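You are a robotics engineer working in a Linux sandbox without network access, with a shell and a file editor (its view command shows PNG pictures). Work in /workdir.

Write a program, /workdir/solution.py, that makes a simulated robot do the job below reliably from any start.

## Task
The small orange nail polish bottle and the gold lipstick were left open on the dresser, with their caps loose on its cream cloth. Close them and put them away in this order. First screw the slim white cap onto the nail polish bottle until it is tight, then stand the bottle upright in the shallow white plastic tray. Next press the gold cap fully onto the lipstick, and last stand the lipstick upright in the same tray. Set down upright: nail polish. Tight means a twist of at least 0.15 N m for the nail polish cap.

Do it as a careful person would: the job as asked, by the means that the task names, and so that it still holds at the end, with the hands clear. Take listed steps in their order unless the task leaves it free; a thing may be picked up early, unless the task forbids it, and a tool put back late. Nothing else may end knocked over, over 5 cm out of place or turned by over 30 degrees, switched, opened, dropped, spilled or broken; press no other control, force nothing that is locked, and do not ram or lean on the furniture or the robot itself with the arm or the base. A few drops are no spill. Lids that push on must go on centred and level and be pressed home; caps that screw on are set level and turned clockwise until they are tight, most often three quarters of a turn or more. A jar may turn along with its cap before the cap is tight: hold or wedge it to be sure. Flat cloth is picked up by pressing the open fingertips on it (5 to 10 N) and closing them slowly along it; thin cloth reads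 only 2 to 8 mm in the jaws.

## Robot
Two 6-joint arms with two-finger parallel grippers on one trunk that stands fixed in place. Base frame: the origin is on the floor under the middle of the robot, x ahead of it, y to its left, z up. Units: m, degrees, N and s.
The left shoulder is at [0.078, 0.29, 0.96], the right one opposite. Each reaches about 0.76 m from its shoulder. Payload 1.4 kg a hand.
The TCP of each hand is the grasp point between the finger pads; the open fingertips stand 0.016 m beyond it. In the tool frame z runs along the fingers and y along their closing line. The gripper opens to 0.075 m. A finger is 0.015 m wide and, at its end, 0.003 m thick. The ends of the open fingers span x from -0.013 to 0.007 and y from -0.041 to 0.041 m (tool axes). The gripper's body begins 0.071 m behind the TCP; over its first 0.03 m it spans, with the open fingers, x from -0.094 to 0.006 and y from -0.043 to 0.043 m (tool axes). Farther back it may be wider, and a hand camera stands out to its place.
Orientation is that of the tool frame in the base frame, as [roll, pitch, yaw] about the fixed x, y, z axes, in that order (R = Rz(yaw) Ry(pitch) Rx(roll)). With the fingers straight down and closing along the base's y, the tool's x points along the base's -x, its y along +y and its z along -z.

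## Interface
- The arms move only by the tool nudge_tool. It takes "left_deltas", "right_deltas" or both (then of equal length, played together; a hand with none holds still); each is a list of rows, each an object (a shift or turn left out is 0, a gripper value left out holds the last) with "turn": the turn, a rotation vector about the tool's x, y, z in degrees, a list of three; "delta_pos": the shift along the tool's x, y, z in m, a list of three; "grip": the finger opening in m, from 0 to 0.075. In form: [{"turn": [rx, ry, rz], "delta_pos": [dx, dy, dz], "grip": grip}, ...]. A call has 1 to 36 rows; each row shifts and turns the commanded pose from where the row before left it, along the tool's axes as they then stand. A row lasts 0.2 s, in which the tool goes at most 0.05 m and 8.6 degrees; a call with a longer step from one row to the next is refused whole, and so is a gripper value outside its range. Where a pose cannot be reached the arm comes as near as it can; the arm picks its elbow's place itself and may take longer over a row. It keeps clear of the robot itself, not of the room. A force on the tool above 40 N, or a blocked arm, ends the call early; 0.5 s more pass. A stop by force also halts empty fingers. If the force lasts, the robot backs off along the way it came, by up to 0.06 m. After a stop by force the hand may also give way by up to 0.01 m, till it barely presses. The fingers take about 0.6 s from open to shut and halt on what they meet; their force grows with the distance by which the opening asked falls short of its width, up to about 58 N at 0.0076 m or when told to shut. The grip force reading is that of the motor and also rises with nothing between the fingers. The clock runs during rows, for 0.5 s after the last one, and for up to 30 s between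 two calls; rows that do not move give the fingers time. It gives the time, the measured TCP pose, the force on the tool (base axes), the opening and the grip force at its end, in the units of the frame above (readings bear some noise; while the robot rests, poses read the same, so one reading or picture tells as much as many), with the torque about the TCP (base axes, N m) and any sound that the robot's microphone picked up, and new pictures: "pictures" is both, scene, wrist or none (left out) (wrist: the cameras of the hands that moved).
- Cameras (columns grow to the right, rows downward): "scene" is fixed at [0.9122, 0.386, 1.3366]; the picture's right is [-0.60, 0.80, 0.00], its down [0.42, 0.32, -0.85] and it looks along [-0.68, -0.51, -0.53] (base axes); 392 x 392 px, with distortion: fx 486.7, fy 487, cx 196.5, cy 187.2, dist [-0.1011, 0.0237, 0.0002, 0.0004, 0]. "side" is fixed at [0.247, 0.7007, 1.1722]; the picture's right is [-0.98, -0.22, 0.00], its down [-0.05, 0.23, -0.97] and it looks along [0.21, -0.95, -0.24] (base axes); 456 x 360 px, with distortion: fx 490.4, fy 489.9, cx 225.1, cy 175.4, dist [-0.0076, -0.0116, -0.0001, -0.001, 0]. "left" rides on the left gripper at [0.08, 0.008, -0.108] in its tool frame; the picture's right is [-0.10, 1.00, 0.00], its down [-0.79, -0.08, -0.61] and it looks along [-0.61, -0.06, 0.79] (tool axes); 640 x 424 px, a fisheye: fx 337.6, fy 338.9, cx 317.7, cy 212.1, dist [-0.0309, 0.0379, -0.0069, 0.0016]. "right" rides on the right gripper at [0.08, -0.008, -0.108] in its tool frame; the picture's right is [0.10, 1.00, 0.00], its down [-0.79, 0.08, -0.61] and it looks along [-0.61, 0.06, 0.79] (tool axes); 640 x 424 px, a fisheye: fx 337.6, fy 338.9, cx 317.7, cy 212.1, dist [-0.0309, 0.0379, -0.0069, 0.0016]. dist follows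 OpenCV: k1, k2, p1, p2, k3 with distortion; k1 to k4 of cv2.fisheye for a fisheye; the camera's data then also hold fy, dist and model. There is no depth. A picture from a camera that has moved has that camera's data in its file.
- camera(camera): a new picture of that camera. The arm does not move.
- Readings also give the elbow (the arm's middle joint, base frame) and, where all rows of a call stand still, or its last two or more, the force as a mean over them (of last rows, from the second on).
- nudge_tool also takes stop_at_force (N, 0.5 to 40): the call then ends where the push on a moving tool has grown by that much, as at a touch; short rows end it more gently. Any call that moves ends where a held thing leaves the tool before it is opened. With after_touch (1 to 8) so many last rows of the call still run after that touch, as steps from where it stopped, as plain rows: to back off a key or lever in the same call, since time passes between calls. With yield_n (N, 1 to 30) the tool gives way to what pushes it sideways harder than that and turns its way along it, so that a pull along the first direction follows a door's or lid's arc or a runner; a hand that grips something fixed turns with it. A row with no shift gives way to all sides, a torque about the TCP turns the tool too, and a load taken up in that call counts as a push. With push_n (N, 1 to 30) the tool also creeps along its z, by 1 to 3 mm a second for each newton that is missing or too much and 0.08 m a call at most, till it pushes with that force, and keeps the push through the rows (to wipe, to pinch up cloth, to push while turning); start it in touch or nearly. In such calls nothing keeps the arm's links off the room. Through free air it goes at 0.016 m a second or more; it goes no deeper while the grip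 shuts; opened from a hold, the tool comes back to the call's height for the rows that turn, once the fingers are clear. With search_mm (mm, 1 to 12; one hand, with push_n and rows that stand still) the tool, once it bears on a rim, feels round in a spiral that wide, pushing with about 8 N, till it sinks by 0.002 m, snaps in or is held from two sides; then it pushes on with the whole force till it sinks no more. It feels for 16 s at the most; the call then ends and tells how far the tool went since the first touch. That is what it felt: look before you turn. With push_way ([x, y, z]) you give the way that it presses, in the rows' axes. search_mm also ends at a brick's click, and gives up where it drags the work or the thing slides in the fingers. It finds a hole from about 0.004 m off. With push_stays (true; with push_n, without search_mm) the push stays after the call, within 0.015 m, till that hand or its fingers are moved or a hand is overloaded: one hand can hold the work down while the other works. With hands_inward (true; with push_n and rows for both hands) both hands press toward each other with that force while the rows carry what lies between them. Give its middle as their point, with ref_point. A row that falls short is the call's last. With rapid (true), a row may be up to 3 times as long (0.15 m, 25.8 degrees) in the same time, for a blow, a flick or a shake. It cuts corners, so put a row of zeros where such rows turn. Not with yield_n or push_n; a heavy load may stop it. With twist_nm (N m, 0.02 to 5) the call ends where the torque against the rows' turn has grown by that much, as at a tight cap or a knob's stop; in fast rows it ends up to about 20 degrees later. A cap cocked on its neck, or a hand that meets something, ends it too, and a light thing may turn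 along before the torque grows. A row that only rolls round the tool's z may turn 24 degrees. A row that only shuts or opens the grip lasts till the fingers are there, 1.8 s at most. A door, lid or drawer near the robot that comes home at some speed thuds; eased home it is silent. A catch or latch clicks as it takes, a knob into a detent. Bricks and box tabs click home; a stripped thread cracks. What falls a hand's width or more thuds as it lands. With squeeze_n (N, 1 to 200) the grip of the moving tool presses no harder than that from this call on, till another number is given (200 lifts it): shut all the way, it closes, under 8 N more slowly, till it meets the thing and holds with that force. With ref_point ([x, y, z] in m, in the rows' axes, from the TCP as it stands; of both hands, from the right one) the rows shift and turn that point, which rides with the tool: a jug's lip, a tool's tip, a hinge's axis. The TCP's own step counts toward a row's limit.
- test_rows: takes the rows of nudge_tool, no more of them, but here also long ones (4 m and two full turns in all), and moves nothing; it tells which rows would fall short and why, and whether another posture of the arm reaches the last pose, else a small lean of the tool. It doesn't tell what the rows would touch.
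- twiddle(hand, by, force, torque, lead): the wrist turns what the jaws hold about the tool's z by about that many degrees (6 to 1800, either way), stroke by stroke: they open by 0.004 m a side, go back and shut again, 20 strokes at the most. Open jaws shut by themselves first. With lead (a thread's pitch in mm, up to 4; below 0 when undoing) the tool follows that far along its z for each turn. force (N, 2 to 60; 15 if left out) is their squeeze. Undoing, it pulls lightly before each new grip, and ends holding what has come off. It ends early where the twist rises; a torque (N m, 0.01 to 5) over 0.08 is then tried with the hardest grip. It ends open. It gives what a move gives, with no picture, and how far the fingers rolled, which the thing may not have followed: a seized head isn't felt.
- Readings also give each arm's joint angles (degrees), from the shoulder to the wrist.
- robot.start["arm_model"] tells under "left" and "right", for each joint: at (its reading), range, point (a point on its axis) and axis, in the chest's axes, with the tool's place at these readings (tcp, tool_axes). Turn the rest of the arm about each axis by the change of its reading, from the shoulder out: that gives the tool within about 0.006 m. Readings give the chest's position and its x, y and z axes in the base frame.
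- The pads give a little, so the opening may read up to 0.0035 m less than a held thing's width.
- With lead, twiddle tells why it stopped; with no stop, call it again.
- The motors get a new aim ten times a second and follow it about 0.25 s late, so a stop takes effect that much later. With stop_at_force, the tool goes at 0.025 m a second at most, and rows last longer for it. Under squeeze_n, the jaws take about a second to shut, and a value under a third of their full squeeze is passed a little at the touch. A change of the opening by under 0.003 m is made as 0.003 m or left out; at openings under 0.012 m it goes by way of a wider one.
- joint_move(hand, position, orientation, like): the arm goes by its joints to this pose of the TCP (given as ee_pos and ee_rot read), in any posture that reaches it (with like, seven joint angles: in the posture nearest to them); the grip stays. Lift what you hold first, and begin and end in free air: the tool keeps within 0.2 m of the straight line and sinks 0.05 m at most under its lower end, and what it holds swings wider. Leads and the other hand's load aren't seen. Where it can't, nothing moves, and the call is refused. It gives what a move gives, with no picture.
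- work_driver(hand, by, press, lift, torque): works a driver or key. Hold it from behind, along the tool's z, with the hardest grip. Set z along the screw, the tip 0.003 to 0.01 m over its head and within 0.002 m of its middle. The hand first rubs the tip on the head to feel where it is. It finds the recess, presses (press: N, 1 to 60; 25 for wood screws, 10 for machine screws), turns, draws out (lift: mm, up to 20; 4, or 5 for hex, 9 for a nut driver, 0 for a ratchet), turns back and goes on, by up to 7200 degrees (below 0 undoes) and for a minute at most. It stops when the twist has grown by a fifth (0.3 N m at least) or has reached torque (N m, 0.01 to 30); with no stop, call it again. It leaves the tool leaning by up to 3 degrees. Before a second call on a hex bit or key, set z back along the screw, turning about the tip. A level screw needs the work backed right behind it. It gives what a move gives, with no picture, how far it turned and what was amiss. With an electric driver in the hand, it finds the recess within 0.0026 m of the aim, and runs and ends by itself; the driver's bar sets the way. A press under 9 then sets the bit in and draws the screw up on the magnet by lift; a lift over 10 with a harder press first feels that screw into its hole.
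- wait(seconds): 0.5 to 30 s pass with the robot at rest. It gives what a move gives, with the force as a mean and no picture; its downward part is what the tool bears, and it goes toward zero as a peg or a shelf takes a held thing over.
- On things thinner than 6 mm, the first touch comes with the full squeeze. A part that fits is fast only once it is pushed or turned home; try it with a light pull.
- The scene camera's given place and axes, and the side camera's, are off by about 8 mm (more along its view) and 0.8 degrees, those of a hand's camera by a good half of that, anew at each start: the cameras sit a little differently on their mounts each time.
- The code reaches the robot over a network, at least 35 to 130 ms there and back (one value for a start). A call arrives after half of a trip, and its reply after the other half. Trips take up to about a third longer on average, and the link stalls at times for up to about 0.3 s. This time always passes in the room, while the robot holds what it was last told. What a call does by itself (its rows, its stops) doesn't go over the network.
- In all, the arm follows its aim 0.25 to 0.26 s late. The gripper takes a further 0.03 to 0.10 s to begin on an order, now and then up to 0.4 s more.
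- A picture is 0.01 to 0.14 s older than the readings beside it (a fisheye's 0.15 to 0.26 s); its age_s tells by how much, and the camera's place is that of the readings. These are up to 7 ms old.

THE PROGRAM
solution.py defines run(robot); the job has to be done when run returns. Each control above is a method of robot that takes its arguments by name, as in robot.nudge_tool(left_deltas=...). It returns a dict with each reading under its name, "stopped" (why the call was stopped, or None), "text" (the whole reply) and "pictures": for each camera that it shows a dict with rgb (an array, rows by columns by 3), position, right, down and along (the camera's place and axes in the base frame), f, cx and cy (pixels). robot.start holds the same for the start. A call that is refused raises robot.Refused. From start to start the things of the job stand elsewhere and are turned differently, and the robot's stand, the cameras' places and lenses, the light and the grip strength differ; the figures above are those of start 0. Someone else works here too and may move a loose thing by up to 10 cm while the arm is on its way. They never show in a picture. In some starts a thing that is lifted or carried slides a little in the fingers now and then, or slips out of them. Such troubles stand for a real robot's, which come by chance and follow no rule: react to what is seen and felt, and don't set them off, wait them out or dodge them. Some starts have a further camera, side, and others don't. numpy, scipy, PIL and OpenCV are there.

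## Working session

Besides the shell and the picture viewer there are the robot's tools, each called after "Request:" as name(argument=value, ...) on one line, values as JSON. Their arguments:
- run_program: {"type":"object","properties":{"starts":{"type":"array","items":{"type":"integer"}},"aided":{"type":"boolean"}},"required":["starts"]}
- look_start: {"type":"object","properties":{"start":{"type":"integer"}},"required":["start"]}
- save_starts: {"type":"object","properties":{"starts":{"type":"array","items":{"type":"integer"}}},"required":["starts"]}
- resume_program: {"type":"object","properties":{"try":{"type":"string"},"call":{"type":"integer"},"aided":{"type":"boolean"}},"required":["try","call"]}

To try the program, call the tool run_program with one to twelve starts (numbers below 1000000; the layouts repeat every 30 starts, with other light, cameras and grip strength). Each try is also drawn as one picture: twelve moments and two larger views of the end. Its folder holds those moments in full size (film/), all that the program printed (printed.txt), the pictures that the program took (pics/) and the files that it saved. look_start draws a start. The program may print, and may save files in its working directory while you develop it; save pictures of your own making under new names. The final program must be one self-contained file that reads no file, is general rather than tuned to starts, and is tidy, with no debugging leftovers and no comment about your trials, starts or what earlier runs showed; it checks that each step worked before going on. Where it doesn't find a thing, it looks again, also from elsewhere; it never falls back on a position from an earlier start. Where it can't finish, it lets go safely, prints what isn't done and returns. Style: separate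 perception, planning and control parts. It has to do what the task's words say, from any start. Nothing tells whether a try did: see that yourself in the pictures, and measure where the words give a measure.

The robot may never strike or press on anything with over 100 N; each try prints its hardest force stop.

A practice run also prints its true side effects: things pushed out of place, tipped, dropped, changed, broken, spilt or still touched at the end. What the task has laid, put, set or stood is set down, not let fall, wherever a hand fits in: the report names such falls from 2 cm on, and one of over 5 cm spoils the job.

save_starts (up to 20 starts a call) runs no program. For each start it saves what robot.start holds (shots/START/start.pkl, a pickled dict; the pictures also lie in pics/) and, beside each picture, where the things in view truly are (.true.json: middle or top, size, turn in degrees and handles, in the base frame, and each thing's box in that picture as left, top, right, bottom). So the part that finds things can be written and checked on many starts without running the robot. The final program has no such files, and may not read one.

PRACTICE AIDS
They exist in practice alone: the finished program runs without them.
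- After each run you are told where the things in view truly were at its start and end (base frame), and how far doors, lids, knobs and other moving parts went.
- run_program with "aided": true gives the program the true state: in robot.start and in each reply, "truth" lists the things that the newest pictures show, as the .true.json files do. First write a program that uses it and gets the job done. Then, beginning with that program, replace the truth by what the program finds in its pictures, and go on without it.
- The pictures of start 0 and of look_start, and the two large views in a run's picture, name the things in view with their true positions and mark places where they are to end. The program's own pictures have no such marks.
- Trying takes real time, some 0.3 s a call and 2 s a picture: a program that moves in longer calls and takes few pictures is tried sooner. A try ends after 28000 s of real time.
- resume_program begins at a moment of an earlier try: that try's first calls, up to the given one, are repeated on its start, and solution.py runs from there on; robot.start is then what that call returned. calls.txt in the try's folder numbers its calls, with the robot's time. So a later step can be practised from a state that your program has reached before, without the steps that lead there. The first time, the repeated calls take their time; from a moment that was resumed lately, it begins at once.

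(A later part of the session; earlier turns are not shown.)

```bash
cd /workdir && cat src/4_planning.py src/5_control.py
```

```text
# =============================================================================
# Planning: room, routes and poses
# =============================================================================

# Balls (x, y, z, radius) round the wrist, the camera and its bar, in the tool frame.
HAND_BALLS = np.array([(-44, 0, z, 33) for z in range(-110, -260, -15)] + [(88, y, -118, 19) for y in (-9, 9)]
                      + [(x, 0, -118, 8) for x in range(0, 80, 8)]) * MM
# The upper front edge of the beam that the arms stand on, from an arm's foot.
TRUNK_EDGE = np.array([0.09, 0, -0.08])


def filled(corners):
    """Points all over a convex body, as balls of no size."""
    shares = np.linspace(0, 1, 13)[:, None, None, None]
    points = (corners[:, None] * shares + corners * (1 - shares)).reshape(-1, 3)
    points = np.r_[corners, points[np.unique(np.round(points / (8 * MM)), axis=0, return_index=True)[1]]]
    return np.c_[points, np.zeros(len(points))]


def hand_balls(opening):
    return np.vstack([HAND_BALLS] + [filled(corners) for corners in hand_corners(pose(), opening)])


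def placed_balls(tool, balls, base):
    """A hand's balls at a pose, and one for the wrist motor, which faces away from the arm's base."""
    wrist = place(tool, [-0.044, 0, -0.185])
    motor = wrist + 0.058 * unit(np.cross(tool[:3, 2], np.cross(UP, wrist - base)))
    return np.vstack([motor, place(tool, balls[:, :3])]), np.r_[0.035, balls[:, 3]]


def outside(*excesses):
    """Signed distance from a box, given by how much points exceed it in square directions."""
    return np.linalg.norm(np.maximum(excesses, 0), axis=0) + np.minimum(np.max(excesses, axis=0), 0)


def backed(tool, distance):
    return tool @ pose([0, 0, -distance])


def hand_azimuth(tool):
    return azimuth_of(np.cross(tool[:3, 1], UP))


def down_the_axis(thing, height, azimuth):
    """The tool's pose with its fingers along a thing's axis, from above."""
    return pose(place(thing, UP * height), axes_along(thing[:3, 2]) @ hand_axes(azimuth, 0))


def held_upright(tool, thing, foot, azimuth):
    """Where a tool has to be, facing azimuth, for the thing that it holds to stand on foot."""
    tool = turned(tool, turn_between(thing[:3, 2], UP), thing[:3, 3])
    return shifted(turned(tool, UP * (azimuth - hand_azimuth(tool)), thing[:3, 3]), foot - thing[:3, 3])


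class Room:
    """What one hand, with its load, can reach and has to keep clear of.

    work names the things that the hand may touch. other_goal is a pose that
    the other hand is about to go to; alone leaves that hand out.
    """

    # The ornaments stand at the back of the dresser. The hands keep to a front
    # strip of this depth, and to a bay round each thing that is farther back.
    STRIP = 0.175
    JOINT_MARGINS = np.array([4, 4, 4, 4, 6, 4]) * DEG

    def __init__(self, tracker, side, opening=None, work=(), other_goal=None, alone=False):
        self.tracker, self.side, self.poses = tracker, side, tracker.poses()
        self.base, other = tracker.arms[side].base, OTHER[side]
        self.balls = self.loaded_hand(side, opening)
        self.frames = {name: inverse(self.poses[name]) for name in tracker.things
                       if name not in (*work, *tracker.load(side), *tracker.load(other))}
        tools = [self.poses[other]] + ([] if other_goal is None else [other_goal])
        placed = [placed_balls(tool, self.loaded_hand(other), tracker.arms[other].base) for tool in tools]
        points, self.other_radii = map(np.concatenate, zip(*placed))
        self.other_points = None if alone else KDTree(points)
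        self.places = [self.poses[name][:3, 3] for name in tracker.solids if name not in tracker.load(side)]

    def loaded_hand(self, side, opening=None, sag=0.0):
        """The balls of a hand and its load, which may slide down by sag."""
        back = inverse(shifted(self.poses[side], UP * sag))
        return np.vstack([hand_balls(opening or self.tracker.openings[side])] + [
            filled(place(back @ self.poses[name], SOLIDS[name].corners())) for name in self.tracker.load(side)])

    def gaps(self, tool):
        """For each obstacle, the hand's distance from it in units of the wanted distance."""
        points, radii = placed_balls(tool, self.balls, self.base)
        for name, frame in self.frames.items():
            local = place(frame, points)
            x, y, z = local.T
            if name == FRONT:
                yield (outside(-x - 6 * MM, z) - radii).min() / (8 * MM)
                bays = [inset + 0.045 - np.maximum(np.abs(y - along) - 0.06, 0)
                        for inset, along, _ in place(frame, self.places)]
                yield (np.maximum(self.STRIP, np.max(bays, axis=0)) - x - radii).min() / (25 * MM)
            elif name == TRAY:
                yield (outside(np.abs(Tray.beyond_wall(local)) - 2 * MM, z - Tray.HEIGHT) - radii).min() / (24 * MM)
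            else:
                solid = SOLIDS[name]
                yield (outside(np.hypot(x, y) - solid.radius, z - solid.height, -z) - radii).min() / (18 * MM)
        yield (outside(*(points - self.base - TRUNK_EDGE).T[::2]) - radii).min() / (20 * MM)
        if self.other_points is not None:
            distances, nearest = self.other_points.query(points[::2])
            yield (distances - radii[::2] - self.other_radii[nearest] - 15 * MM).min() / (35 * MM)

    def crowding(self, tool):
        """0 with room all round, 1 or more where the hand would touch something."""
        return sum(max(0, 1 - gap) ** 2 for gap in self.gaps(tool))

    def reaches(self, *tools):
        near = self.tracker.joints[self.side]
        return all(self.tracker.joints_for(self.side, tool, near, self.JOINT_MARGINS)[1] < 0.3 * MM for tool in tools)

    def effort(self, *tools):
        """The worst crowding at some poses; infinite if one is out of reach."""
        return max(map(self.crowding, tools)) if self.reaches(*tools) else np.inf

    def best(self, options, purpose, further_cost=lambda tool: 0):
        """Of some (cost, tool pose, poses on its way), the tool pose with the least cost in all."""
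        least, choice = np.inf, None
        for cost, *tools in sorted(options, key=lambda option: option[0]):
            if cost < least:
                cost += self.crowding(tools[0])
            if cost < least:
                cost += self.effort(*tools)
            if cost < least:
                cost += further_cost(tools[0])
            if cost < least:
                least, choice = cost, tools[0]
        if choice is None:
            raise Trouble(f"the {self.side} hand finds no way to {purpose}")
        return choice

    def route(self, goal):
        """The corners of a way to goal, lifted or drawn to the front as far as it takes to keep clear."""
        def cost(corners):
            tools = [start] + [tool for a, b in zip([start] + corners, corners) for tool in line(a, b, 0.015, 6 * DEG)]
            steps = [np.linalg.norm(difference(a, b) * [1, 1, 1, 0.1, 0.1, 0.1]) for a, b in zip(tools, tools[1:])]
            return 0.02 * len(corners) + sum(step * (1 + 40 * self.crowding(tool)) for step, tool in zip(steps, tools))

        start, routes = self.poses[self.side], [[goal]]
        self.balls = self.loaded_hand(self.side, sag=0.015)
        for rise in (0, 0.025, 0.05, 0.09):
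            top = max(start[2, 3], goal[2, 3]) + rise
            for back in (0, 0.05):
                corners = [shifted(end, UP * (top - end[2, 3]) - heading(hand_azimuth(end)) * back) for end in (start, goal)]
                if self.reaches(*corners):
                    routes += [corners + [goal], [corners[0], goal], [corners[1], goal]]
        return min(routes, key=cost)


class Planner(Room):
    """Chooses one hand's poses for the steps of the job."""

    TURNS = np.array([0, -12, 12, -24, 24, -36, 36, -50, 50]) * DEG
    STAND_OFF = 0.05

    def outward(self, point):
        """The azimuth from the shoulder to a point."""
        return azimuth_of(point - self.base)

    @property
    def inward(self):
        """The azimuth from the dresser's front to its back."""
        return azimuth_of(self.poses[FRONT][:3, 0])

    def overlooks(self):
        """Poses from which the left camera overlooks the space in front of the robot."""
        return [pose(self.base * [1, 1, 0] + heading(bearing * DEG) * radius + UP * height,
                     hand_axes(azimuth * DEG, pitch * DEG))
                for radius, bearing, height, azimuth, pitch in [
                    (0.47, -25, 0.99, -30, 27), (0.47, -12, 0.95, -25, 35), (0.47, -38, 0.97, -50, 25),
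                    (0.48, -30, 0.95, -20, 35), (0.52, -5, 0.96, -45, 40), (0.42, -25, 0.98, -35, 15)]]

    def resting(self):
        """A raised pose that is out of the way."""
        bearings = self.TURNS - np.sign(self.base[1]) * 30 * DEG
        return self.best([(abs(turn), pose(self.base * [1, 1, 0] + heading(bearing) * 0.19 + UP, hand_axes(bearing, 15 * DEG)))
                          for turn, bearing in zip(self.TURNS, bearings)], "rest")

    def watch(self, point, azimuth, distance, height, pitch):
        """A pose about so far from a point and above it, with a free view of it."""
        def things_in_the_way(tool):
            eye = place(tool, self.tracker.mounts[self.side][:3, 3])
            return sum(SOLIDS.get(name, Tray).hides(place(frame, [point]), place(frame, eye))[0]
                       for name, frame in self.frames.items()
                       if name != FRONT and np.linalg.norm(place(frame, point)[:2]) > 0.02)

        options = [(0.5 * abs(turn) + 3 * (farther + higher),
                    pose(point - heading(azimuth + turn) * (distance + farther) + UP * (height + higher),
                         hand_axes(azimuth + turn, pitch)))
                   for turn in self.TURNS for farther in (0, 0.015, 0.03, 0.05, 0.08) for higher in (0, 0.02, 0.04, 0.07)]
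        return self.best(options, "look on", things_in_the_way)

    def grasp(self, name, height, pitch, then_to=None, swerve=0):
        """A pose that takes a standing thing at this height, and that can go on to the point then_to."""
        def going_on(tool):
            axes = rotation(UP * (self.outward(then_to) - hand_azimuth(tool))) @ tool[:3, :3]
            return 0 if self.reaches(pose(then_to, axes)) else np.inf

        point, options = place(self.poses[name], UP * height), []
        then_to = point if then_to is None else then_to
        for turn in self.TURNS:
            for more in np.arange(-min(20 * DEG, pitch), 70 * DEG - pitch, 4 * DEG):
                tool = pose(point, hand_axes(self.outward(point) + swerve + turn, pitch + more))
                options.append((0.5 * (abs(turn) + abs(more)), tool, backed(tool, self.STAND_OFF), shifted(tool, UP * 0.03)))
        return self.best(options, f"take the {name}", going_on)

    def bring(self, name, feet, rise=0.03):
        """A pose in which the held thing stands upright on one of the (cost, point) feet."""
        options = []
        for cost, foot in feet:
            for turn in self.TURNS:
                tool = held_upright(self.poses[self.side], self.poses[name], foot, self.outward(foot) + turn)
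                options.append((cost + 0.5 * abs(turn), shifted(tool, UP * 0.01), tool, shifted(tool, UP * rise)))
        return shifted(self.best(options, f"bring the {name} to its place"), -UP * 0.01)

    def level_grasp(self):
        """A pose that holds the bottle low and from the side, which leaves its cap to the other hand."""
        options = []
        for turn in self.TURNS * 0.6:
            azimuth = self.inward - 15 * DEG + turn
            tool = backed(pose(place(self.poses[BOTTLE], UP * 0.014), hand_axes(azimuth, 85 * DEG)), 0.007)
            options.append((0.5 * abs(turn), tool, backed(tool, self.STAND_OFF)))
        return self.best(options, "hold the bottle")

    def screwing_pose(self):
        """Where to hold the bottle, near the front edge, so that the other hand has room to turn the cap."""
        def turning(tool):
            return 3 * other.effort(*(down_the_axis(tool @ seat, height, hand_azimuth(tool) + roll * DEG)
                                      for height, roll in ((0.06, 90), (0.025, 60), (0.025, 30), (0.025, 0))))

        other = Planner(self.tracker, OTHER[self.side], 0.03, alone=True)
        seat, options = inverse(self.poses[self.side]) @ self.poses[WHITE_CAP], []
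        middle = place(self.frames[FRONT], self.poses[TRAY][:3, 3])[1]
        for along in np.arange(-0.04, 0.11, 0.02):
            for inset in (0.06, 0.05, 0.04):
                foot = place(self.poses[FRONT], [inset, middle + along, Tray.HEIGHT + 0.028])
                lean = np.cross(heading(other.outward(foot)), UP)
                for turn in self.TURNS[:5]:
                    tool = held_upright(self.poses[self.side], self.poses[BOTTLE], foot, self.inward - 12 * DEG + turn)
                    options += [(3 * abs(along) - 20 * inset + 0.5 * abs(turn) + 2 * tilt,
                                 turned(tool, lean * tilt, foot), backed(tool, self.STAND_OFF))
                                for tilt in np.array([0, 8, 16, 24]) * DEG]
        return self.best(options, "offer the cap", turning)

    def tray_feet(self, name):
        """(cost, point) places on the tray's floor: the bottle goes to the right end, the lipstick to the left."""
        tray = self.poses[TRAY]
        end = np.sign(tray[1, 0]) * (1 if name == LIPSTICK else -1)
        return [(10 * np.hypot(along - 0.035, across), place(tray, [end * along, across, Tray.FLOOR]))
                for along in (0.05, 0.035, 0.02, 0, -0.02, -0.035, -0.05) for across in (-0.015, 0, 0.015)]

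    def cloth_feet(self, inset):
        """(cost, point) places on the cloth beside the tray, about so far from the front edge and near the shoulder."""
        feet = [place(self.poses[FRONT], [inset + deeper, along, 0])
                for along in np.arange(-0.2, 0.2, 0.02) for deeper in (0, 0.015)]
        return [(5 * np.linalg.norm(foot - self.base), np.r_[foot[:2], self.tracker.table_height]) for foot in feet
                if Tray.beyond_wall(place(self.frames[TRAY], foot)) > 0.06 and foot[1] > self.poses[TRAY][1, 3]
                and all(np.linalg.norm(place(self.frames[name], foot)) > 0.07 for name in SOLIDS if name in self.frames)]


# =============================================================================
# Control: moving soft, sticky joints to true poses
# =============================================================================

class Friction:
    """Learns how far each joint trails its command: a sag, plus a slack against the way it goes."""

    def __init__(self):
        self.lag = np.c_[np.zeros(6), [0.2, 0.8, 0.5, 0.35, 0.3, 0.2]] * DEG
        self.doubt = np.tile(np.diag([0.2, 0.12]) ** 2, (6, 1, 1)) * DEG ** 2

    def lead(self, way):
        return self.lag[:, 0] + self.lag[:, 1] * way

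    def learn(self, way, shortfall, travel):
        self.doubt[:, 0, 0] += (0.04 * DEG) ** 2 + (0.01 * travel) ** 2
        self.doubt[:, 1, 1] += (0.02 * DEG) ** 2
        noise = np.array([0.06, 0.12, 0.2, 0.2, 0.08, 0.06]) * DEG
        for j in np.flatnonzero(way):
            row = np.array([1, way[j]])
            gain = self.doubt[j] @ row / (row @ self.doubt[j] @ row + noise[j] ** 2)
            self.lag[j] += gain * np.clip(shortfall[j], -3 * noise[j], 3 * noise[j])
            self.doubt[j] -= np.outer(gain, row @ self.doubt[j])


class Hand:
    """One arm. Its joints stick, so the command leads each one by what its friction takes."""

    OPEN = 0.075
    STIFFNESS = np.array([80, 73, 73, 10, 10, 10])  # N m per radian
    MOST_LEAD = 18 * DEG

    def __init__(self, robot, tracker, side):
        self.robot, self.tracker, self.side, self.arm = robot, tracker, side, tracker.arms[side]
        self.aim, self.friction = read_pose(robot.start, side), Friction()
        self.reply, self.snapped, self.adrift = robot.start, False, False

    @property
    def pose(self):
        return self.tracker[self.side]

    @property
    def joints(self):
        return self.tracker.joints[self.side]

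    @property
    def opening(self):
        return self.tracker.openings[self.side]

    def call(self, control, **arguments):
        try:
            self.reply = getattr(self.robot, control)(**arguments)
        except self.robot.Refused as refusal:
            raise Trouble(f"the robot refuses: {refusal}") from None
        self.tracker.read(self.reply)
        self.snapped |= any(sound in str(self.reply.get("heard")) for sound in ("snap", "click"))
        return self.reply

    def send(self, aims, grip=None, **options):
        """Command the tool along these poses (as the robot reads them), one row each."""
        rows = []
        for aim in aims:
            for step in line(self.aim, aim, 45 * MM, 8 * DEG):
                change = inverse(self.aim) @ step
                shift, turn = np.round(change[:3, 3], 4), np.round(rotation_vector(change[:3, :3]) / DEG, 1)
                rows.append({"delta_pos": shift.tolist(), "turn": turn.tolist()})
                self.aim = self.aim @ offset(np.r_[shift, turn * DEG])
        if grip is not None:
            rows[0]["grip"] = float(grip)
        for first in range(0, len(rows), 36):
            reply = self.call("nudge_tool", **{self.side + "_deltas": rows[first:first + 36]}, **options)
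            if reply["stopped"] or "out of reach" in reply["text"]:
                self.aim, self.adrift = read_pose(reply, self.side), not reply["stopped"]
                raise Trouble(reply["stopped"] or f"the {self.side} arm is held back")

    def drive(self, aims):
        """Command the joints along these angles."""
        self.send([self.arm.forward(self.arm.within_limits(q, 1.5 * DEG)) for q in aims])

    def anchor(self):
        """If the robot has cut a command short, let the command start anew from where the arm is."""
        if self.adrift:
            position, angles, joints = (self.reply[self.side + key] for key in ("_ee_pos", "_ee_rot", "_joint angles"))
            aim = read_pose(self.reply, self.side)
            with suppress(Trouble):
                self.call("joint_move", hand=self.side, position=position, orientation=angles, like=joints)
                self.aim, self.adrift = aim, False

    def follow(self, path, free=True):
        """Take the joints along a list of readings; a move through free air has to arrive."""
        path, way, aims = np.array([self.joints] + list(path)), np.zeros(6), []
        for k in range(len(path) - 1):
            ahead = path[min(k + 3, len(path) - 1)] - path[k]
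            way = np.where(np.abs(ahead) > 0.03 * DEG, np.sign(ahead), way)
            aims += [q + self.friction.lead(way) for q in path[k + (k > 0):k + 2]]
        self.drive(aims + aims[-1:])
        if free and not self.adrift:
            miss = difference(self.arm.forward(self.joints), self.arm.forward(path[-1]))
            self.adrift = np.linalg.norm(miss[:3]) > 15 * MM or np.linalg.norm(miss[3:]) > 4 * DEG
            if self.adrift:
                raise Trouble(f"the {self.side} hand has met something")
            self.friction.learn(way, path[-1] - self.joints, np.abs(path[-1] - path[0]).max())

    def joint_path(self, poses):
        path = [self.joints]
        for goal in poses:
            q, miss = self.tracker.joints_for(self.side, goal, path[-1])
            if miss > 1 * MM:
                raise Trouble(f"the {self.side} hand cannot reach {np.round(goal[:3, 3], 3)}")
            path.append(q)
        return path[1:]

    def slide(self, goal, step=10 * MM):
        """Move the tool straight to a true pose."""
        self.follow(self.joint_path(line(self.pose, goal, step, step / (4 * MM) * DEG)))

    def settle(self, goal, step=10 * MM, within=0.7 * MM, tries=3):
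        """Move straight to a true pose and work off what is left."""
        for _ in range(tries):
            self.slide(goal, step)
            left = difference(self.pose, goal)
            if np.linalg.norm(left[:3]) < within and np.linalg.norm(left[3:]) < within / (1 * MM) * DEG:
                break

    def sink(self, goal, fall, lift_first=True):
        """Go down evenly by fall, ending at goal. The same stroke repeats within some tenths of a millimetre."""
        heights = np.linspace(fall, 0, int(fall / MM) + 1)
        path = self.joint_path([shifted(goal, UP * h) for h in heights])
        run = (path[-1] - path[0]) / fall
        way = np.where(np.abs(run) > 0.02 * DEG / MM, np.sign(run), 0)
        aims = [path[0] + self.friction.lead(-way)] * (2 * lift_first)
        aims += [q + self.friction.lead(way) for q in path + path[-1:]]
        self.drive(aims)

    def travel(self, corners):
        """Move briskly from corner to corner, starting and ending each leg gently."""
        path = [self.joints]
        for a, b in zip([self.pose] + corners, corners):
            count = len(line(a, b, 22 * MM, 4.5 * DEG)) + 1
            for share in 0.5 - 0.5 * np.cos(np.pi * np.arange(1, count + 1) / count):
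                path.append(self.tracker.joints_for(self.side, between(a, b, share), path[-1])[0])
        self.follow(path[1:])
        self.anchor()

    def ease(self):
        """Stop pushing or twisting."""
        self.drive([self.joints] * 2)

    def lift(self, rise):
        self.travel([shifted(self.pose, UP * rise)])

    def grip(self, opening, squeeze=200):
        self.send([self.aim], grip=opening, squeeze_n=squeeze)
        return self.opening

    def roll(self, start, first, last):
        """Roll about the z axis of the pose start, from one angle to another."""
        angles = np.linspace(first, last, int(abs(last - first) / (6 * DEG)) + 2)[1:]
        self.follow(self.joint_path([start @ pose(axes=rotation(UP * angle)) for angle in angles]), free=False)

    def press(self, goal, most):
        """Press straight down at goal, harder and harder, until something snaps or the force is most (N).

        The joints are springs, so a force comes from leading each by its share of it.
        """
        def bear(forces):
            self.drive([q + give * force for force in [*forces, forces[-1]]])
            return forces[-1]

        q = self.joint_path([goal])[0]
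        give = self.arm.jacobian(q)[2] / -self.STIFFNESS
        most, force = min(most, self.MOST_LEAD / np.abs(give).max()), 0
        while force < most and not self.snapped:
            force = bear(np.minimum(force + np.arange(1, 4), most))
        bear(np.linspace(force, 0, int(force / 1.5) + 1))
```

```bash
cd /workdir && cat src/6_job.py
```

```text
# =============================================================================
# The job
# =============================================================================

class Skills:
    """Looking for things, taking them and setting them down, each checked by eye."""

    def __init__(self, robot):
        self.tracker = Tracker(robot.start)
        self.eyes = Eyes(robot, self.tracker)
        self.right, self.left = self.hands = [Hand(robot, self.tracker, side) for side in (RIGHT, LEFT)]
        self.lost, self.troubles = set(), 0

    def plan(self, hand, **options):
        return Planner(self.tracker, hand.side, **options)

    def with_cap(self, name):
        return [name] + self.tracker.load(name)

    def other(self, hand):
        return self.left if hand is self.right else self.right

    def holder(self, name):
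        return next((hand for hand in self.hands if name in self.tracker.load(hand.side)), None)

    def go(self, hand, goal):
        hand.travel(self.plan(hand).route(goal))

    def rest(self, hand):
        self.go(hand, self.plan(hand).resting())

    def unknown(self):
        return [name for name in (*SOLIDS, TRAY, FRONT) if name not in self.tracker.things]

    def lose(self, name):
        """Note that a thing has fallen."""
        self.tracker.seat(name, TABLE, 0, spread(2, 2, 0, 0, 0, 0))
        self.lost.add(name)

    def survey(self):
        """Find all things, the tray and the dresser's front edge, and learn the errors of both arms."""
        eyes, tracker = self.eyes, self.tracker
        self.rest(self.right)
        for count, goal in enumerate(self.plan(self.left).overlooks() * 2, 1):
            self.go(self.left, goal)
            eyes.look(LEFT)
            eyes.find_missed()
            if count >= 4 and tracker.solids:
                if TRAY not in tracker.things:
                    eyes.find_tray()
                if FRONT not in tracker.things:
                    eyes.find_front()
            if not self.unknown():
                planner, point = self.plan(self.right), tracker[BOTTLE][:3, 3]
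                self.go(self.right, planner.watch(point, planner.outward(point), 0.19, 0.17, 20 * DEG))
                eyes.look(RIGHT)
                return
        raise Trouble("cannot find the " + " and the ".join(self.unknown()))

    def locate(self, name):
        """Look for a thing, if it was not where it was last expected."""
        eyes = self.eyes
        if name not in self.lost:
            return
        eyes.views, eyes.missed[name] = [], 2
        self.rest(self.right)
        for goal in self.plan(self.left).overlooks():
            self.go(self.left, goal)
            eyes.look(LEFT)
            eyes.find_missed()
            if not eyes.missed[name]:
                return self.lost.discard(name)
        raise Trouble(f"cannot find the {name}")

    def sees(self, name, *hands):
        """Whether these hands' cameras show a thing, or the cap on it, where it is expected."""
        return bool({seen for hand in hands for seen in self.eyes.look(hand.side)} & set(self.with_cap(name)))

    def confirm(self, name, *hands):
        if not self.sees(name, *hands):
            self.tracker.loosen(name, spread(4, 4, 1, 1, 1, 0) * (self.tracker.carrier(name) not in SOLIDS))
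            if not self.sees(name, *hands):
                self.lost.add(name)
                raise Trouble(f"the {name} is not where it was")

    def take(self, hand, name, tool, opening, squeeze, watcher=None):
        """Close in on a standing thing by eye and grip it; tool is the planned pose."""
        tracker, watcher = self.tracker, watcher or hand
        grasp = inverse(tracker[name]) @ tool
        hand.grip(opening)
        self.go(hand, shifted(backed(tool, Planner.STAND_OFF), UP * 0.015))
        for distance, step in ((0.03, 10 * MM), (0, 5 * MM)):
            self.confirm(name, watcher)
            hand.settle(backed(tracker[name] @ grasp, distance), step, 1 * MM, 2)
        self.eyes.look(watcher.side)
        if np.linalg.norm(difference(hand.pose, tracker[name] @ grasp)[:3]) > 1.2 * MM:
            hand.settle(tracker[name] @ grasp, 5 * MM, 1 * MM)
        self.shut(hand, [part for part in self.with_cap(name) if tracker[part][2, 3] < tool[2, 3]][-1], squeeze)
        tracker.pinch(name, hand.side)
        self.eyes.look(watcher.side)

    def shut(self, hand, name, squeeze):
        if not -7 * MM < hand.grip(0, squeeze) - 2 * SOLIDS[name].radius < 4 * MM:
            if self.tracker.carrier(name) == TABLE:
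                self.lost.add(name)
            raise Trouble(f"the fingers missed the {name}")

    def pick(self, hand, name, height, pitch, squeeze, then_to=None):
        self.put_aside(hand)
        self.locate(name)
        opening = 2 * SOLIDS[name].radius + 0.022
        tool = self.plan(hand, opening=opening, work=self.with_cap(name)).grasp(
            name, height, pitch, then_to, swerve=[0, 15 * DEG, -15 * DEG][self.troubles % 3])
        self.take(hand, name, tool, opening, squeeze)
        hand.lift(0.02)

    def release(self, hand):
        """Open the fingers and draw them back."""
        hand.grip(min(hand.opening + 0.022, Hand.OPEN))
        hand.travel([shifted(backed(hand.pose, 0.04), UP * 0.005)])

    def hover(self, hand, name, feet, height):
        """Bring the held thing over the best of the (cost, point) feet; return that point."""
        tool = self.plan(hand).bring(name, feet, height)
        foot = (tool @ inverse(hand.pose) @ self.tracker[name])[:3, 3]
        self.go(hand, shifted(tool, UP * height))
        self.confirm(name, hand, self.other(hand))
        return foot

    def set_down(self, hand, name, foot):
        """Stand the held thing on a point below it, and let go when it is felt to stand."""
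        tracker, azimuth = self.tracker, hand_azimuth(hand.pose)
        hand.settle(held_upright(hand.pose, tracker[name], foot + UP * 0.012, azimuth), 5 * MM, 1.5 * MM, 2)
        goal = hand.pose
        for fall in (0.015, 0.004, 0.004, 0.004):
            goal = shifted(goal, -UP * fall)
            hand.sink(goal, fall, lift_first=False)
            if hand.pose[2, 3] - goal[2, 3] > 3 * MM:
                break
        else:
            raise Trouble(f"the {name} finds nothing to stand on")
        tracker.seat(name, TABLE, foot[2] - tracker.table_height, spread(2, 2, 0, 0, 0, 0))
        tracker.loosen(name, spread(0, 0, 1.5, 0, 0, 0))
        self.release(hand)
        self.confirm(name, hand, self.other(hand))

    def put_aside(self, hand):
        """Stand what a hand holds on the cloth."""
        for name in self.tracker.load(hand.side)[:1]:
            self.set_down(hand, name, self.hover(hand, name, self.plan(hand).cloth_feet(0.06), 0.025))

    def get_clear(self, hand):
        """After a mishap: see what a hand still holds, and take it away from the work."""
        tracker, load = self.tracker, self.tracker.load(hand.side)
        hand.anchor()
        if load and hand.grip(0, 45) > 0.006:
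            return hand.lift(max(0, tracker.table_height + 0.07 - tracker[load[0]][2, 3]))
        if load:
            self.lose(load[0])
        if any(np.linalg.norm(hand.pose[:3, 3] - tracker.middle(name)) < 0.04 for name in tracker.solids):
            self.release(hand)
        self.rest(hand)


class Fitting:
    """Lowers the cap in the left hand onto a narrow neck while both cameras watch.

    The arm is coarser than the fit, but a stroke repeats well. So each stroke is
    rehearsed just above the neck and trimmed, and only then carried through.
    """

    # Aims (forward, left) round the neck's middle in mm, against the cameras' own errors.
    AIMS = [(-0.2, 0), (-0.6, 0), (-1, 0), (0.4, 0), (-0.3, 0.5), (-0.3, -0.5), (-1.4, 0), (0.9, 0),
            (-0.9, 0.5), (-0.9, -0.5), (0.3, 0.5), (0.3, -0.5), (-1.9, 0), (1.4, 0)]

    def __init__(self, skills, cap, base, rim):
        """Bring the cap over its base, whose rim is at this height, with the right camera looking on."""
        self.skills, self.eyes, self.tracker, self.hand = skills, skills.eyes, skills.tracker, skills.left
        self.cap, self.base, self.rim, self.trim, self.goal = cap, base, rim, np.zeros(3), None
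        skills.locate(base)
        foot = self.tracker[base][:3, 3]
        above = foot + UP * (SOLIDS[base].height + 0.025)
        tool = skills.plan(self.hand, work=[base], alone=True).bring(cap, [(0, above)], -0.025)
        self.azimuth = hand_azimuth(tool)
        skills.go(skills.right, skills.plan(skills.right, other_goal=shifted(tool, -UP * 0.03)).watch(
            foot + UP * rim, self.azimuth + 75 * DEG, 0.1, 0.04, 48 * DEG))
        skills.confirm(base, skills.right)
        self.backdrops = {LEFT: None, RIGHT: self.eyes.views[-1]}
        skills.go(self.hand, tool)
        self.look()

    @property
    def gap(self):
        """From the base's foot to the cap's mouth."""
        poses = self.tracker.poses()
        return poses[self.cap][:3, 3] - poses[self.base][:3, 3]

    def look(self):
        """Follow the cap and its base with both cameras; tell whether the bottle's neck is bare."""
        unseen, bare = {self.base, self.cap}, False
        for side, backdrop in self.backdrops.items():
            unseen -= set(self.eyes.look(side, (self.base, self.cap), backdrop))
            bare |= self.base == BOTTLE and self.eyes.shows_neck()
        if unseen:
            self.skills.lost |= unseen - {self.cap}
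            raise Trouble(f"the {unseen.pop()} is not where it was")
        return bare

    def rehearse(self, gap, stroke, within):
        for count in range(7):
            foot = self.tracker[self.base][:3, 3] + gap + self.trim
            self.goal = held_upright(self.hand.pose, self.tracker[self.cap], foot, self.azimuth)
            self.hand.sink(self.goal, stroke)
            if not count:
                self.look()
            miss = self.gap - gap
            self.trim -= max(0.9 / (count + 1), 0.35) * np.clip(miss, -3 * MM, 3 * MM)
            if np.linalg.norm(miss[:2]) < within and abs(miss[2]) < 1.5 * MM:
                break

    def lower(self, height):
        """Carry the last stroke on until the cap's mouth would be at this height."""
        fall = self.gap[2] - height
        self.goal = shifted(self.goal, -UP * fall)
        self.hand.sink(self.goal, fall, lift_first=False)

    def enter(self, stroke):
        """Get the cap's mouth past the rim."""
        for aim in self.AIMS:
            self.rehearse(rotation(UP * self.azimuth) @ [*aim, 2.5] * MM + UP * self.rim, stroke, 0.55 * MM)
            self.lower(self.rim - 4.5 * MM)
            self.tracker.loosen(self.base, spread(1, 1, 0.1, 1, 1, 0))
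            if not self.look() and self.gap[2] < self.rim - 2 * MM:
                return
            self.tracker.seat(self.base, TABLE, 0, spread(0.5, 0.5, 0, 0, 0, 0))
            self.tracker.loosen(self.cap, spread(1, 1, 1.5, 0, 0, 0))
        raise Trouble(f"the {self.cap} does not go onto the {self.base}")


class Job(Skills):
    """The steps of the job, in their order."""

    CAP_SET_ON = 0.0394
    SLEEVE_RIM, CAP_RESTING, CAP_SNAPPED = 0.0495, 0.0275, 0.0263
    # The task's 0.15 N m, plus the wrist's own friction and a margin for the readings' errors.
    TIGHT = 0.15 + 0.06 + 0.07

    PATIENCE = 8

    def __init__(self, robot):
        super().__init__(robot)
        self.closed = set()

    def is_gold_cap_on(self):
        mouth = place(inverse(self.tracker[LIPSTICK]), self.tracker[GOLD_CAP][:3, 3])
        return np.linalg.norm(mouth[:2]) < 8 * MM and mouth[2] < self.SLEEVE_RIM - 5 * MM

    def is_stowed(self, name):
        foot = place(inverse(self.tracker[TRAY]), self.tracker[name][:3, 3])
        return self.tracker.carrier(name) == TABLE and name not in self.lost and Tray.beyond_wall(foot) < 0

    def open_steps(self):
        """The steps that are still to do, in their order, as (words, method)."""
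        steps = [("find the things", self.survey, lambda: True),
                 ("set the white cap on the nail polish", self.cap_bottle, lambda: self.tracker.carrier(WHITE_CAP) == BOTTLE),
                 ("screw the white cap tight", self.screw, lambda: BOTTLE in self.closed),
                 ("stand the nail polish in the tray", self.stow_bottle, lambda: self.is_stowed(BOTTLE)),
                 ("set the gold cap on the lipstick", self.cap_lipstick, self.is_gold_cap_on),
                 ("press the gold cap home", self.press, lambda: LIPSTICK in self.closed),
                 ("stand the lipstick in the tray", self.stow_lipstick, lambda: self.is_stowed(LIPSTICK))]
        return [(words, step) for words, step, is_done in steps if self.unknown() or not is_done()]

    def check_white_cap(self, *hands):
        """Make sure that the white cap is still on the bottle."""
        self.confirm(BOTTLE, *hands)
        if self.eyes.shows_neck():
            self.lose(WHITE_CAP)
            raise Trouble("the white cap has come off")

    def cap_bottle(self):
        tracker = self.tracker
        if not self.holder(WHITE_CAP):
            self.pick(self.left, WHITE_CAP, 0.026, 42 * DEG, 30, place(tracker[BOTTLE], UP * 0.1))
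        Fitting(self, WHITE_CAP, BOTTLE, SOLIDS[BOTTLE].height).enter(12 * MM)
        tracker.seat(BOTTLE, TABLE, 0, spread(1, 1, 0, 0, 0, 0))
        tracker.put(WHITE_CAP, BOTTLE, shifted(tracker[BOTTLE], UP * self.CAP_SET_ON), spread(0.1, 0.1, 1, 0.3, 0.3, 0.1))
        self.release(self.left)
        self.check_white_cap(*self.hands)

    def twist(self, readings):
        """The twist (N m) that the right hand puts on the cap, as a mean of so many readings."""
        replies = [self.right.reply] + [self.right.call("wait", seconds=0.5) for _ in range(readings - 1)]
        return np.mean([reply["right_torque"] for reply in replies], axis=0) @ self.tracker[BOTTLE][:3, 2]

    def quarter_turn(self, stiffness):
        """Turn the gripped cap clockwise, in shorter steps as it gets stiff; return the twist that it took lately."""
        right, start, angle = self.right, self.right.pose, 0
        while angle < 80 * DEG:
            step = min(np.interp(stiffness, [0.09, 0.15, 0.22], [15, 5, 2]) * DEG, 90 * DEG - angle)
            right.roll(start, angle, angle + step)
            angle, stiffness = angle + step, max(self.twist(1), 0.9 * stiffness)
            if self.twist(1) > 0.85 * self.TIGHT and self.twist(5) > self.TIGHT:
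                self.closed.add(BOTTLE)
                break
        right.ease()
        right.grip(0.03)
        right.roll(start, angle, 0)
        return stiffness

    def hold_bottle(self):
        """Take the bottle from the side; if there is no room for that, move it to the front first."""
        left, right = self.left, self.right
        self.locate(BOTTLE)
        planner = self.plan(left, opening=0.047, work=(BOTTLE, WHITE_CAP), alone=True)
        tool = planner.level_grasp()
        if min(planner.gaps(tool)) < 0.25:
            self.rest(right)
            self.pick(left, BOTTLE, 0.02, 55 * DEG, 45)
            self.put_aside(left)
            tool = self.plan(left, opening=0.047, work=(BOTTLE, WHITE_CAP), alone=True).level_grasp()
        self.go(right, self.plan(right, other_goal=shifted(tool, UP * 0.05)).watch(
            place(self.tracker[BOTTLE], UP * 0.035), hand_azimuth(tool) + 100 * DEG, 0.12, 0.07, 45 * DEG))
        self.take(left, BOTTLE, tool, 0.047, 55, watcher=right)
        left.lift(0.02)

    def screw(self):
        """Hold the bottle in the left hand and turn the cap with the right."""
        tracker, left, right = self.tracker, self.left, self.right
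        if not self.holder(BOTTLE):
            self.hold_bottle()
        tool = self.plan(left, alone=True).screwing_pose()
        azimuth = hand_azimuth(tool) + 90 * DEG
        right.grip(0.03)
        self.go(right, pose(tool[:3, 3] + UP * 0.14 - heading(azimuth) * 0.06, hand_axes(azimuth, 20 * DEG)))
        self.go(left, tool)
        self.check_white_cap(left, right)
        height = np.clip(0.007 + place(inverse(tracker[BOTTLE]), left.pose[:3, 3])[2], 0.025, 0.038)
        right.settle(down_the_axis(tracker[WHITE_CAP], 0.057, azimuth), within=1.5 * MM, tries=2)
        stiffness = 0.2
        for _ in range(10):
            self.confirm(BOTTLE, left, right)
            right.settle(down_the_axis(tracker[WHITE_CAP], height, azimuth), 5 * MM, 1 * MM)
            self.shut(right, WHITE_CAP, 45)
            tracker.loosen(WHITE_CAP, spread(0, 0, 1, 0, 0, 0))
            tracker.loosen(BOTTLE, spread(1, 1, 1, 2, 2, 0))
            stiffness = self.quarter_turn(stiffness)
            if BOTTLE in self.closed:
                return right.travel([backed(right.pose, 0.035)])
        raise Trouble("the white cap does not get tight")

    def view_tray(self, watcher, name, turn):
        """Look at the tray from where the other hand will not need room to bring a thing."""
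        planner, middle = self.plan(self.other(watcher), alone=True), place(self.tracker[TRAY], UP * Tray.HEIGHT)
        planner = self.plan(watcher, other_goal=shifted(planner.bring(name, planner.tray_feet(name)), UP * 0.05))
        self.go(watcher, planner.watch(middle, planner.outward(middle) + turn, 0.13, 0.12, 30 * DEG))
        self.eyes.look(watcher.side)

    def stow(self, name):
        """Stand a closed thing in the tray, which the other hand's camera watches."""
        if not self.holder(name):
            self.lost.add(name)
            self.locate(name)
            if self.is_stowed(name):
                return
            self.pick(self.left, name, 0.058, 35 * DEG, 40, place(self.tracker[TRAY], UP * 0.1))
        hand = self.holder(name)
        watcher = self.other(hand)
        watcher.grip(Hand.OPEN)
        self.eyes.views = []
        self.view_tray(watcher, name, 0)
        if not self.eyes.sees_tray():
            for turn in (25 * DEG, -25 * DEG):
                self.view_tray(watcher, name, turn)
            if not self.eyes.find_tray():
                raise Trouble("cannot find the tray")
            self.view_tray(watcher, name, 0)
        foot = self.hover(hand, name, self.plan(hand).tray_feet(name), 0.055)
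        if not self.eyes.sees_tray():
            raise Trouble("the tray is not where it was")
        self.set_down(hand, name, foot)

    def pass_bottle(self):
        """The right hand takes the bottle by its tight cap, since the level left hand does not fit into the tray."""
        left, right, bottle = self.left, self.right, self.tracker[BOTTLE]
        left.travel([held_upright(left.pose, bottle, bottle[:3, 3], hand_azimuth(left.pose))])
        planner = self.plan(right, opening=0.034, alone=True)
        self.take(right, BOTTLE, planner.grasp(WHITE_CAP, 0.02, 0, place(self.tracker[TRAY], UP * 0.1)), 0.034, 45)
        self.release(left)
        self.confirm(BOTTLE, right, left)

    def stow_bottle(self):
        if self.holder(BOTTLE) is self.left and self.left.opening > 0.02:
            self.pass_bottle()
        self.stow(BOTTLE)

    def cap_lipstick(self):
        tracker = self.tracker
        self.right.grip(Hand.OPEN)
        if not self.holder(GOLD_CAP):
            self.pick(self.left, GOLD_CAP, 0.034, 40 * DEG, 50, place(tracker[LIPSTICK], UP * 0.135))
        fitting = Fitting(self, GOLD_CAP, LIPSTICK, self.SLEEVE_RIM)
        fitting.rehearse(UP * (SOLIDS[LIPSTICK].height + 3 * MM), 8 * MM, 0.8 * MM)
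        fitting.lower(self.SLEEVE_RIM + 7 * MM)
        fitting.enter(6 * MM)
        fitting.lower(self.CAP_RESTING - 2 * MM)
        fitting.look()
        if fitting.gap[2] > self.CAP_RESTING + 4 * MM:
            raise Trouble("the gold cap sticks on the sleeve")

    def press_cap(self):
        aside = (self.tracker[LIPSTICK] - self.tracker[GOLD_CAP])[:3, 3] * [1, 1, 0]
        self.left.press(shifted(self.left.pose, aside), 35)

    def draw_near(self):
        """Slide the lipstick by its loose cap toward the arm, and let go."""
        tracker, left = self.tracker, self.left
        planner = self.plan(left, work=[LIPSTICK])
        tool = planner.bring(GOLD_CAP, [(cost, foot + UP * (self.CAP_RESTING + 4 * MM))
                                        for cost, foot in planner.cloth_feet(0.08)])
        left.lift(4 * MM)
        left.slide(tool, 3 * MM)
        tracker.put(LIPSTICK, TABLE, pose([*tracker[GOLD_CAP][:2, 3], tracker.table_height]), spread(2, 2, 0.3, 2, 2, 0.1))
        self.confirm(LIPSTICK, left)
        fall = tracker[GOLD_CAP][2, 3] - tracker.table_height - self.CAP_RESTING + 1 * MM
        left.sink(shifted(left.pose, -UP * fall), fall, lift_first=False)
        left.grip(0.04)
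        tracker.seat(LIPSTICK, TABLE, 0, spread(1, 1, 0, 0, 0, 0))
        tracker.put(GOLD_CAP, LIPSTICK, shifted(tracker[LIPSTICK], UP * self.CAP_RESTING), spread(0.3, 0.3, 0.5, 1, 1, 0.1))

    def press(self):
        """Press the cap until it snaps, if need be nearer to the arm and from above, and try it by lifting."""
        tracker, left = self.tracker, self.left
        self.rest(self.right)
        left.snapped = False
        if self.holder(GOLD_CAP):
            self.press_cap()
            if not left.snapped:
                self.draw_near()
        if not left.snapped:
            self.locate(LIPSTICK)
            planner = self.plan(left, work=[LIPSTICK, GOLD_CAP])
            self.take(left, GOLD_CAP, planner.grasp(GOLD_CAP, 0.032, 28 * DEG, place(tracker[TRAY], UP * 0.1)), 0.04, 55)
            self.press_cap()
        left.lift(0.02)
        self.eyes.look(LEFT, ())
        if self.eyes.shows(LIPSTICK, tracker[LIPSTICK], 5 * MM):
            raise Trouble("the gold cap does not hold on the lipstick")
        cap = tracker[GOLD_CAP]
        tracker.put(LIPSTICK, LEFT, cap @ pose(-UP * self.CAP_SNAPPED), spread(1.5, 1.5, 1.5, 2, 2, 0.1))
        tracker.put(GOLD_CAP, LIPSTICK, cap, spread(0.1, 0.1, 0.5, 0.1, 0.1, 0.1))
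        self.closed.add(LIPSTICK)

    def stow_lipstick(self):
        self.stow(LIPSTICK)
        for name in (BOTTLE, LIPSTICK):
            self.confirm(name, *self.hands)

    def run(self):
        while self.open_steps() and self.troubles < self.PATIENCE:
            if not attempt(*self.open_steps()[0]):
                self.troubles += 1
                for hand in self.hands:
                    attempt("get clear", self.get_clear, hand)
        undone = [words for words, _ in self.open_steps()]
        for hand in (self.left, self.right):
            attempt("let go", self.put_aside, hand)
            attempt("draw back", self.rest, hand)
        print("Not done: " + "; ".join(undone) + "." if undone else "Done.")


def attempt(words, step, *arguments):
    """Carry out a step; tell whether it went without trouble."""
    try:
        step(*arguments)
    except Trouble as trouble:
        print(f"Trying to {words}: {trouble}")
        return False
    return True


def run(robot):
    Job(robot).run()
```

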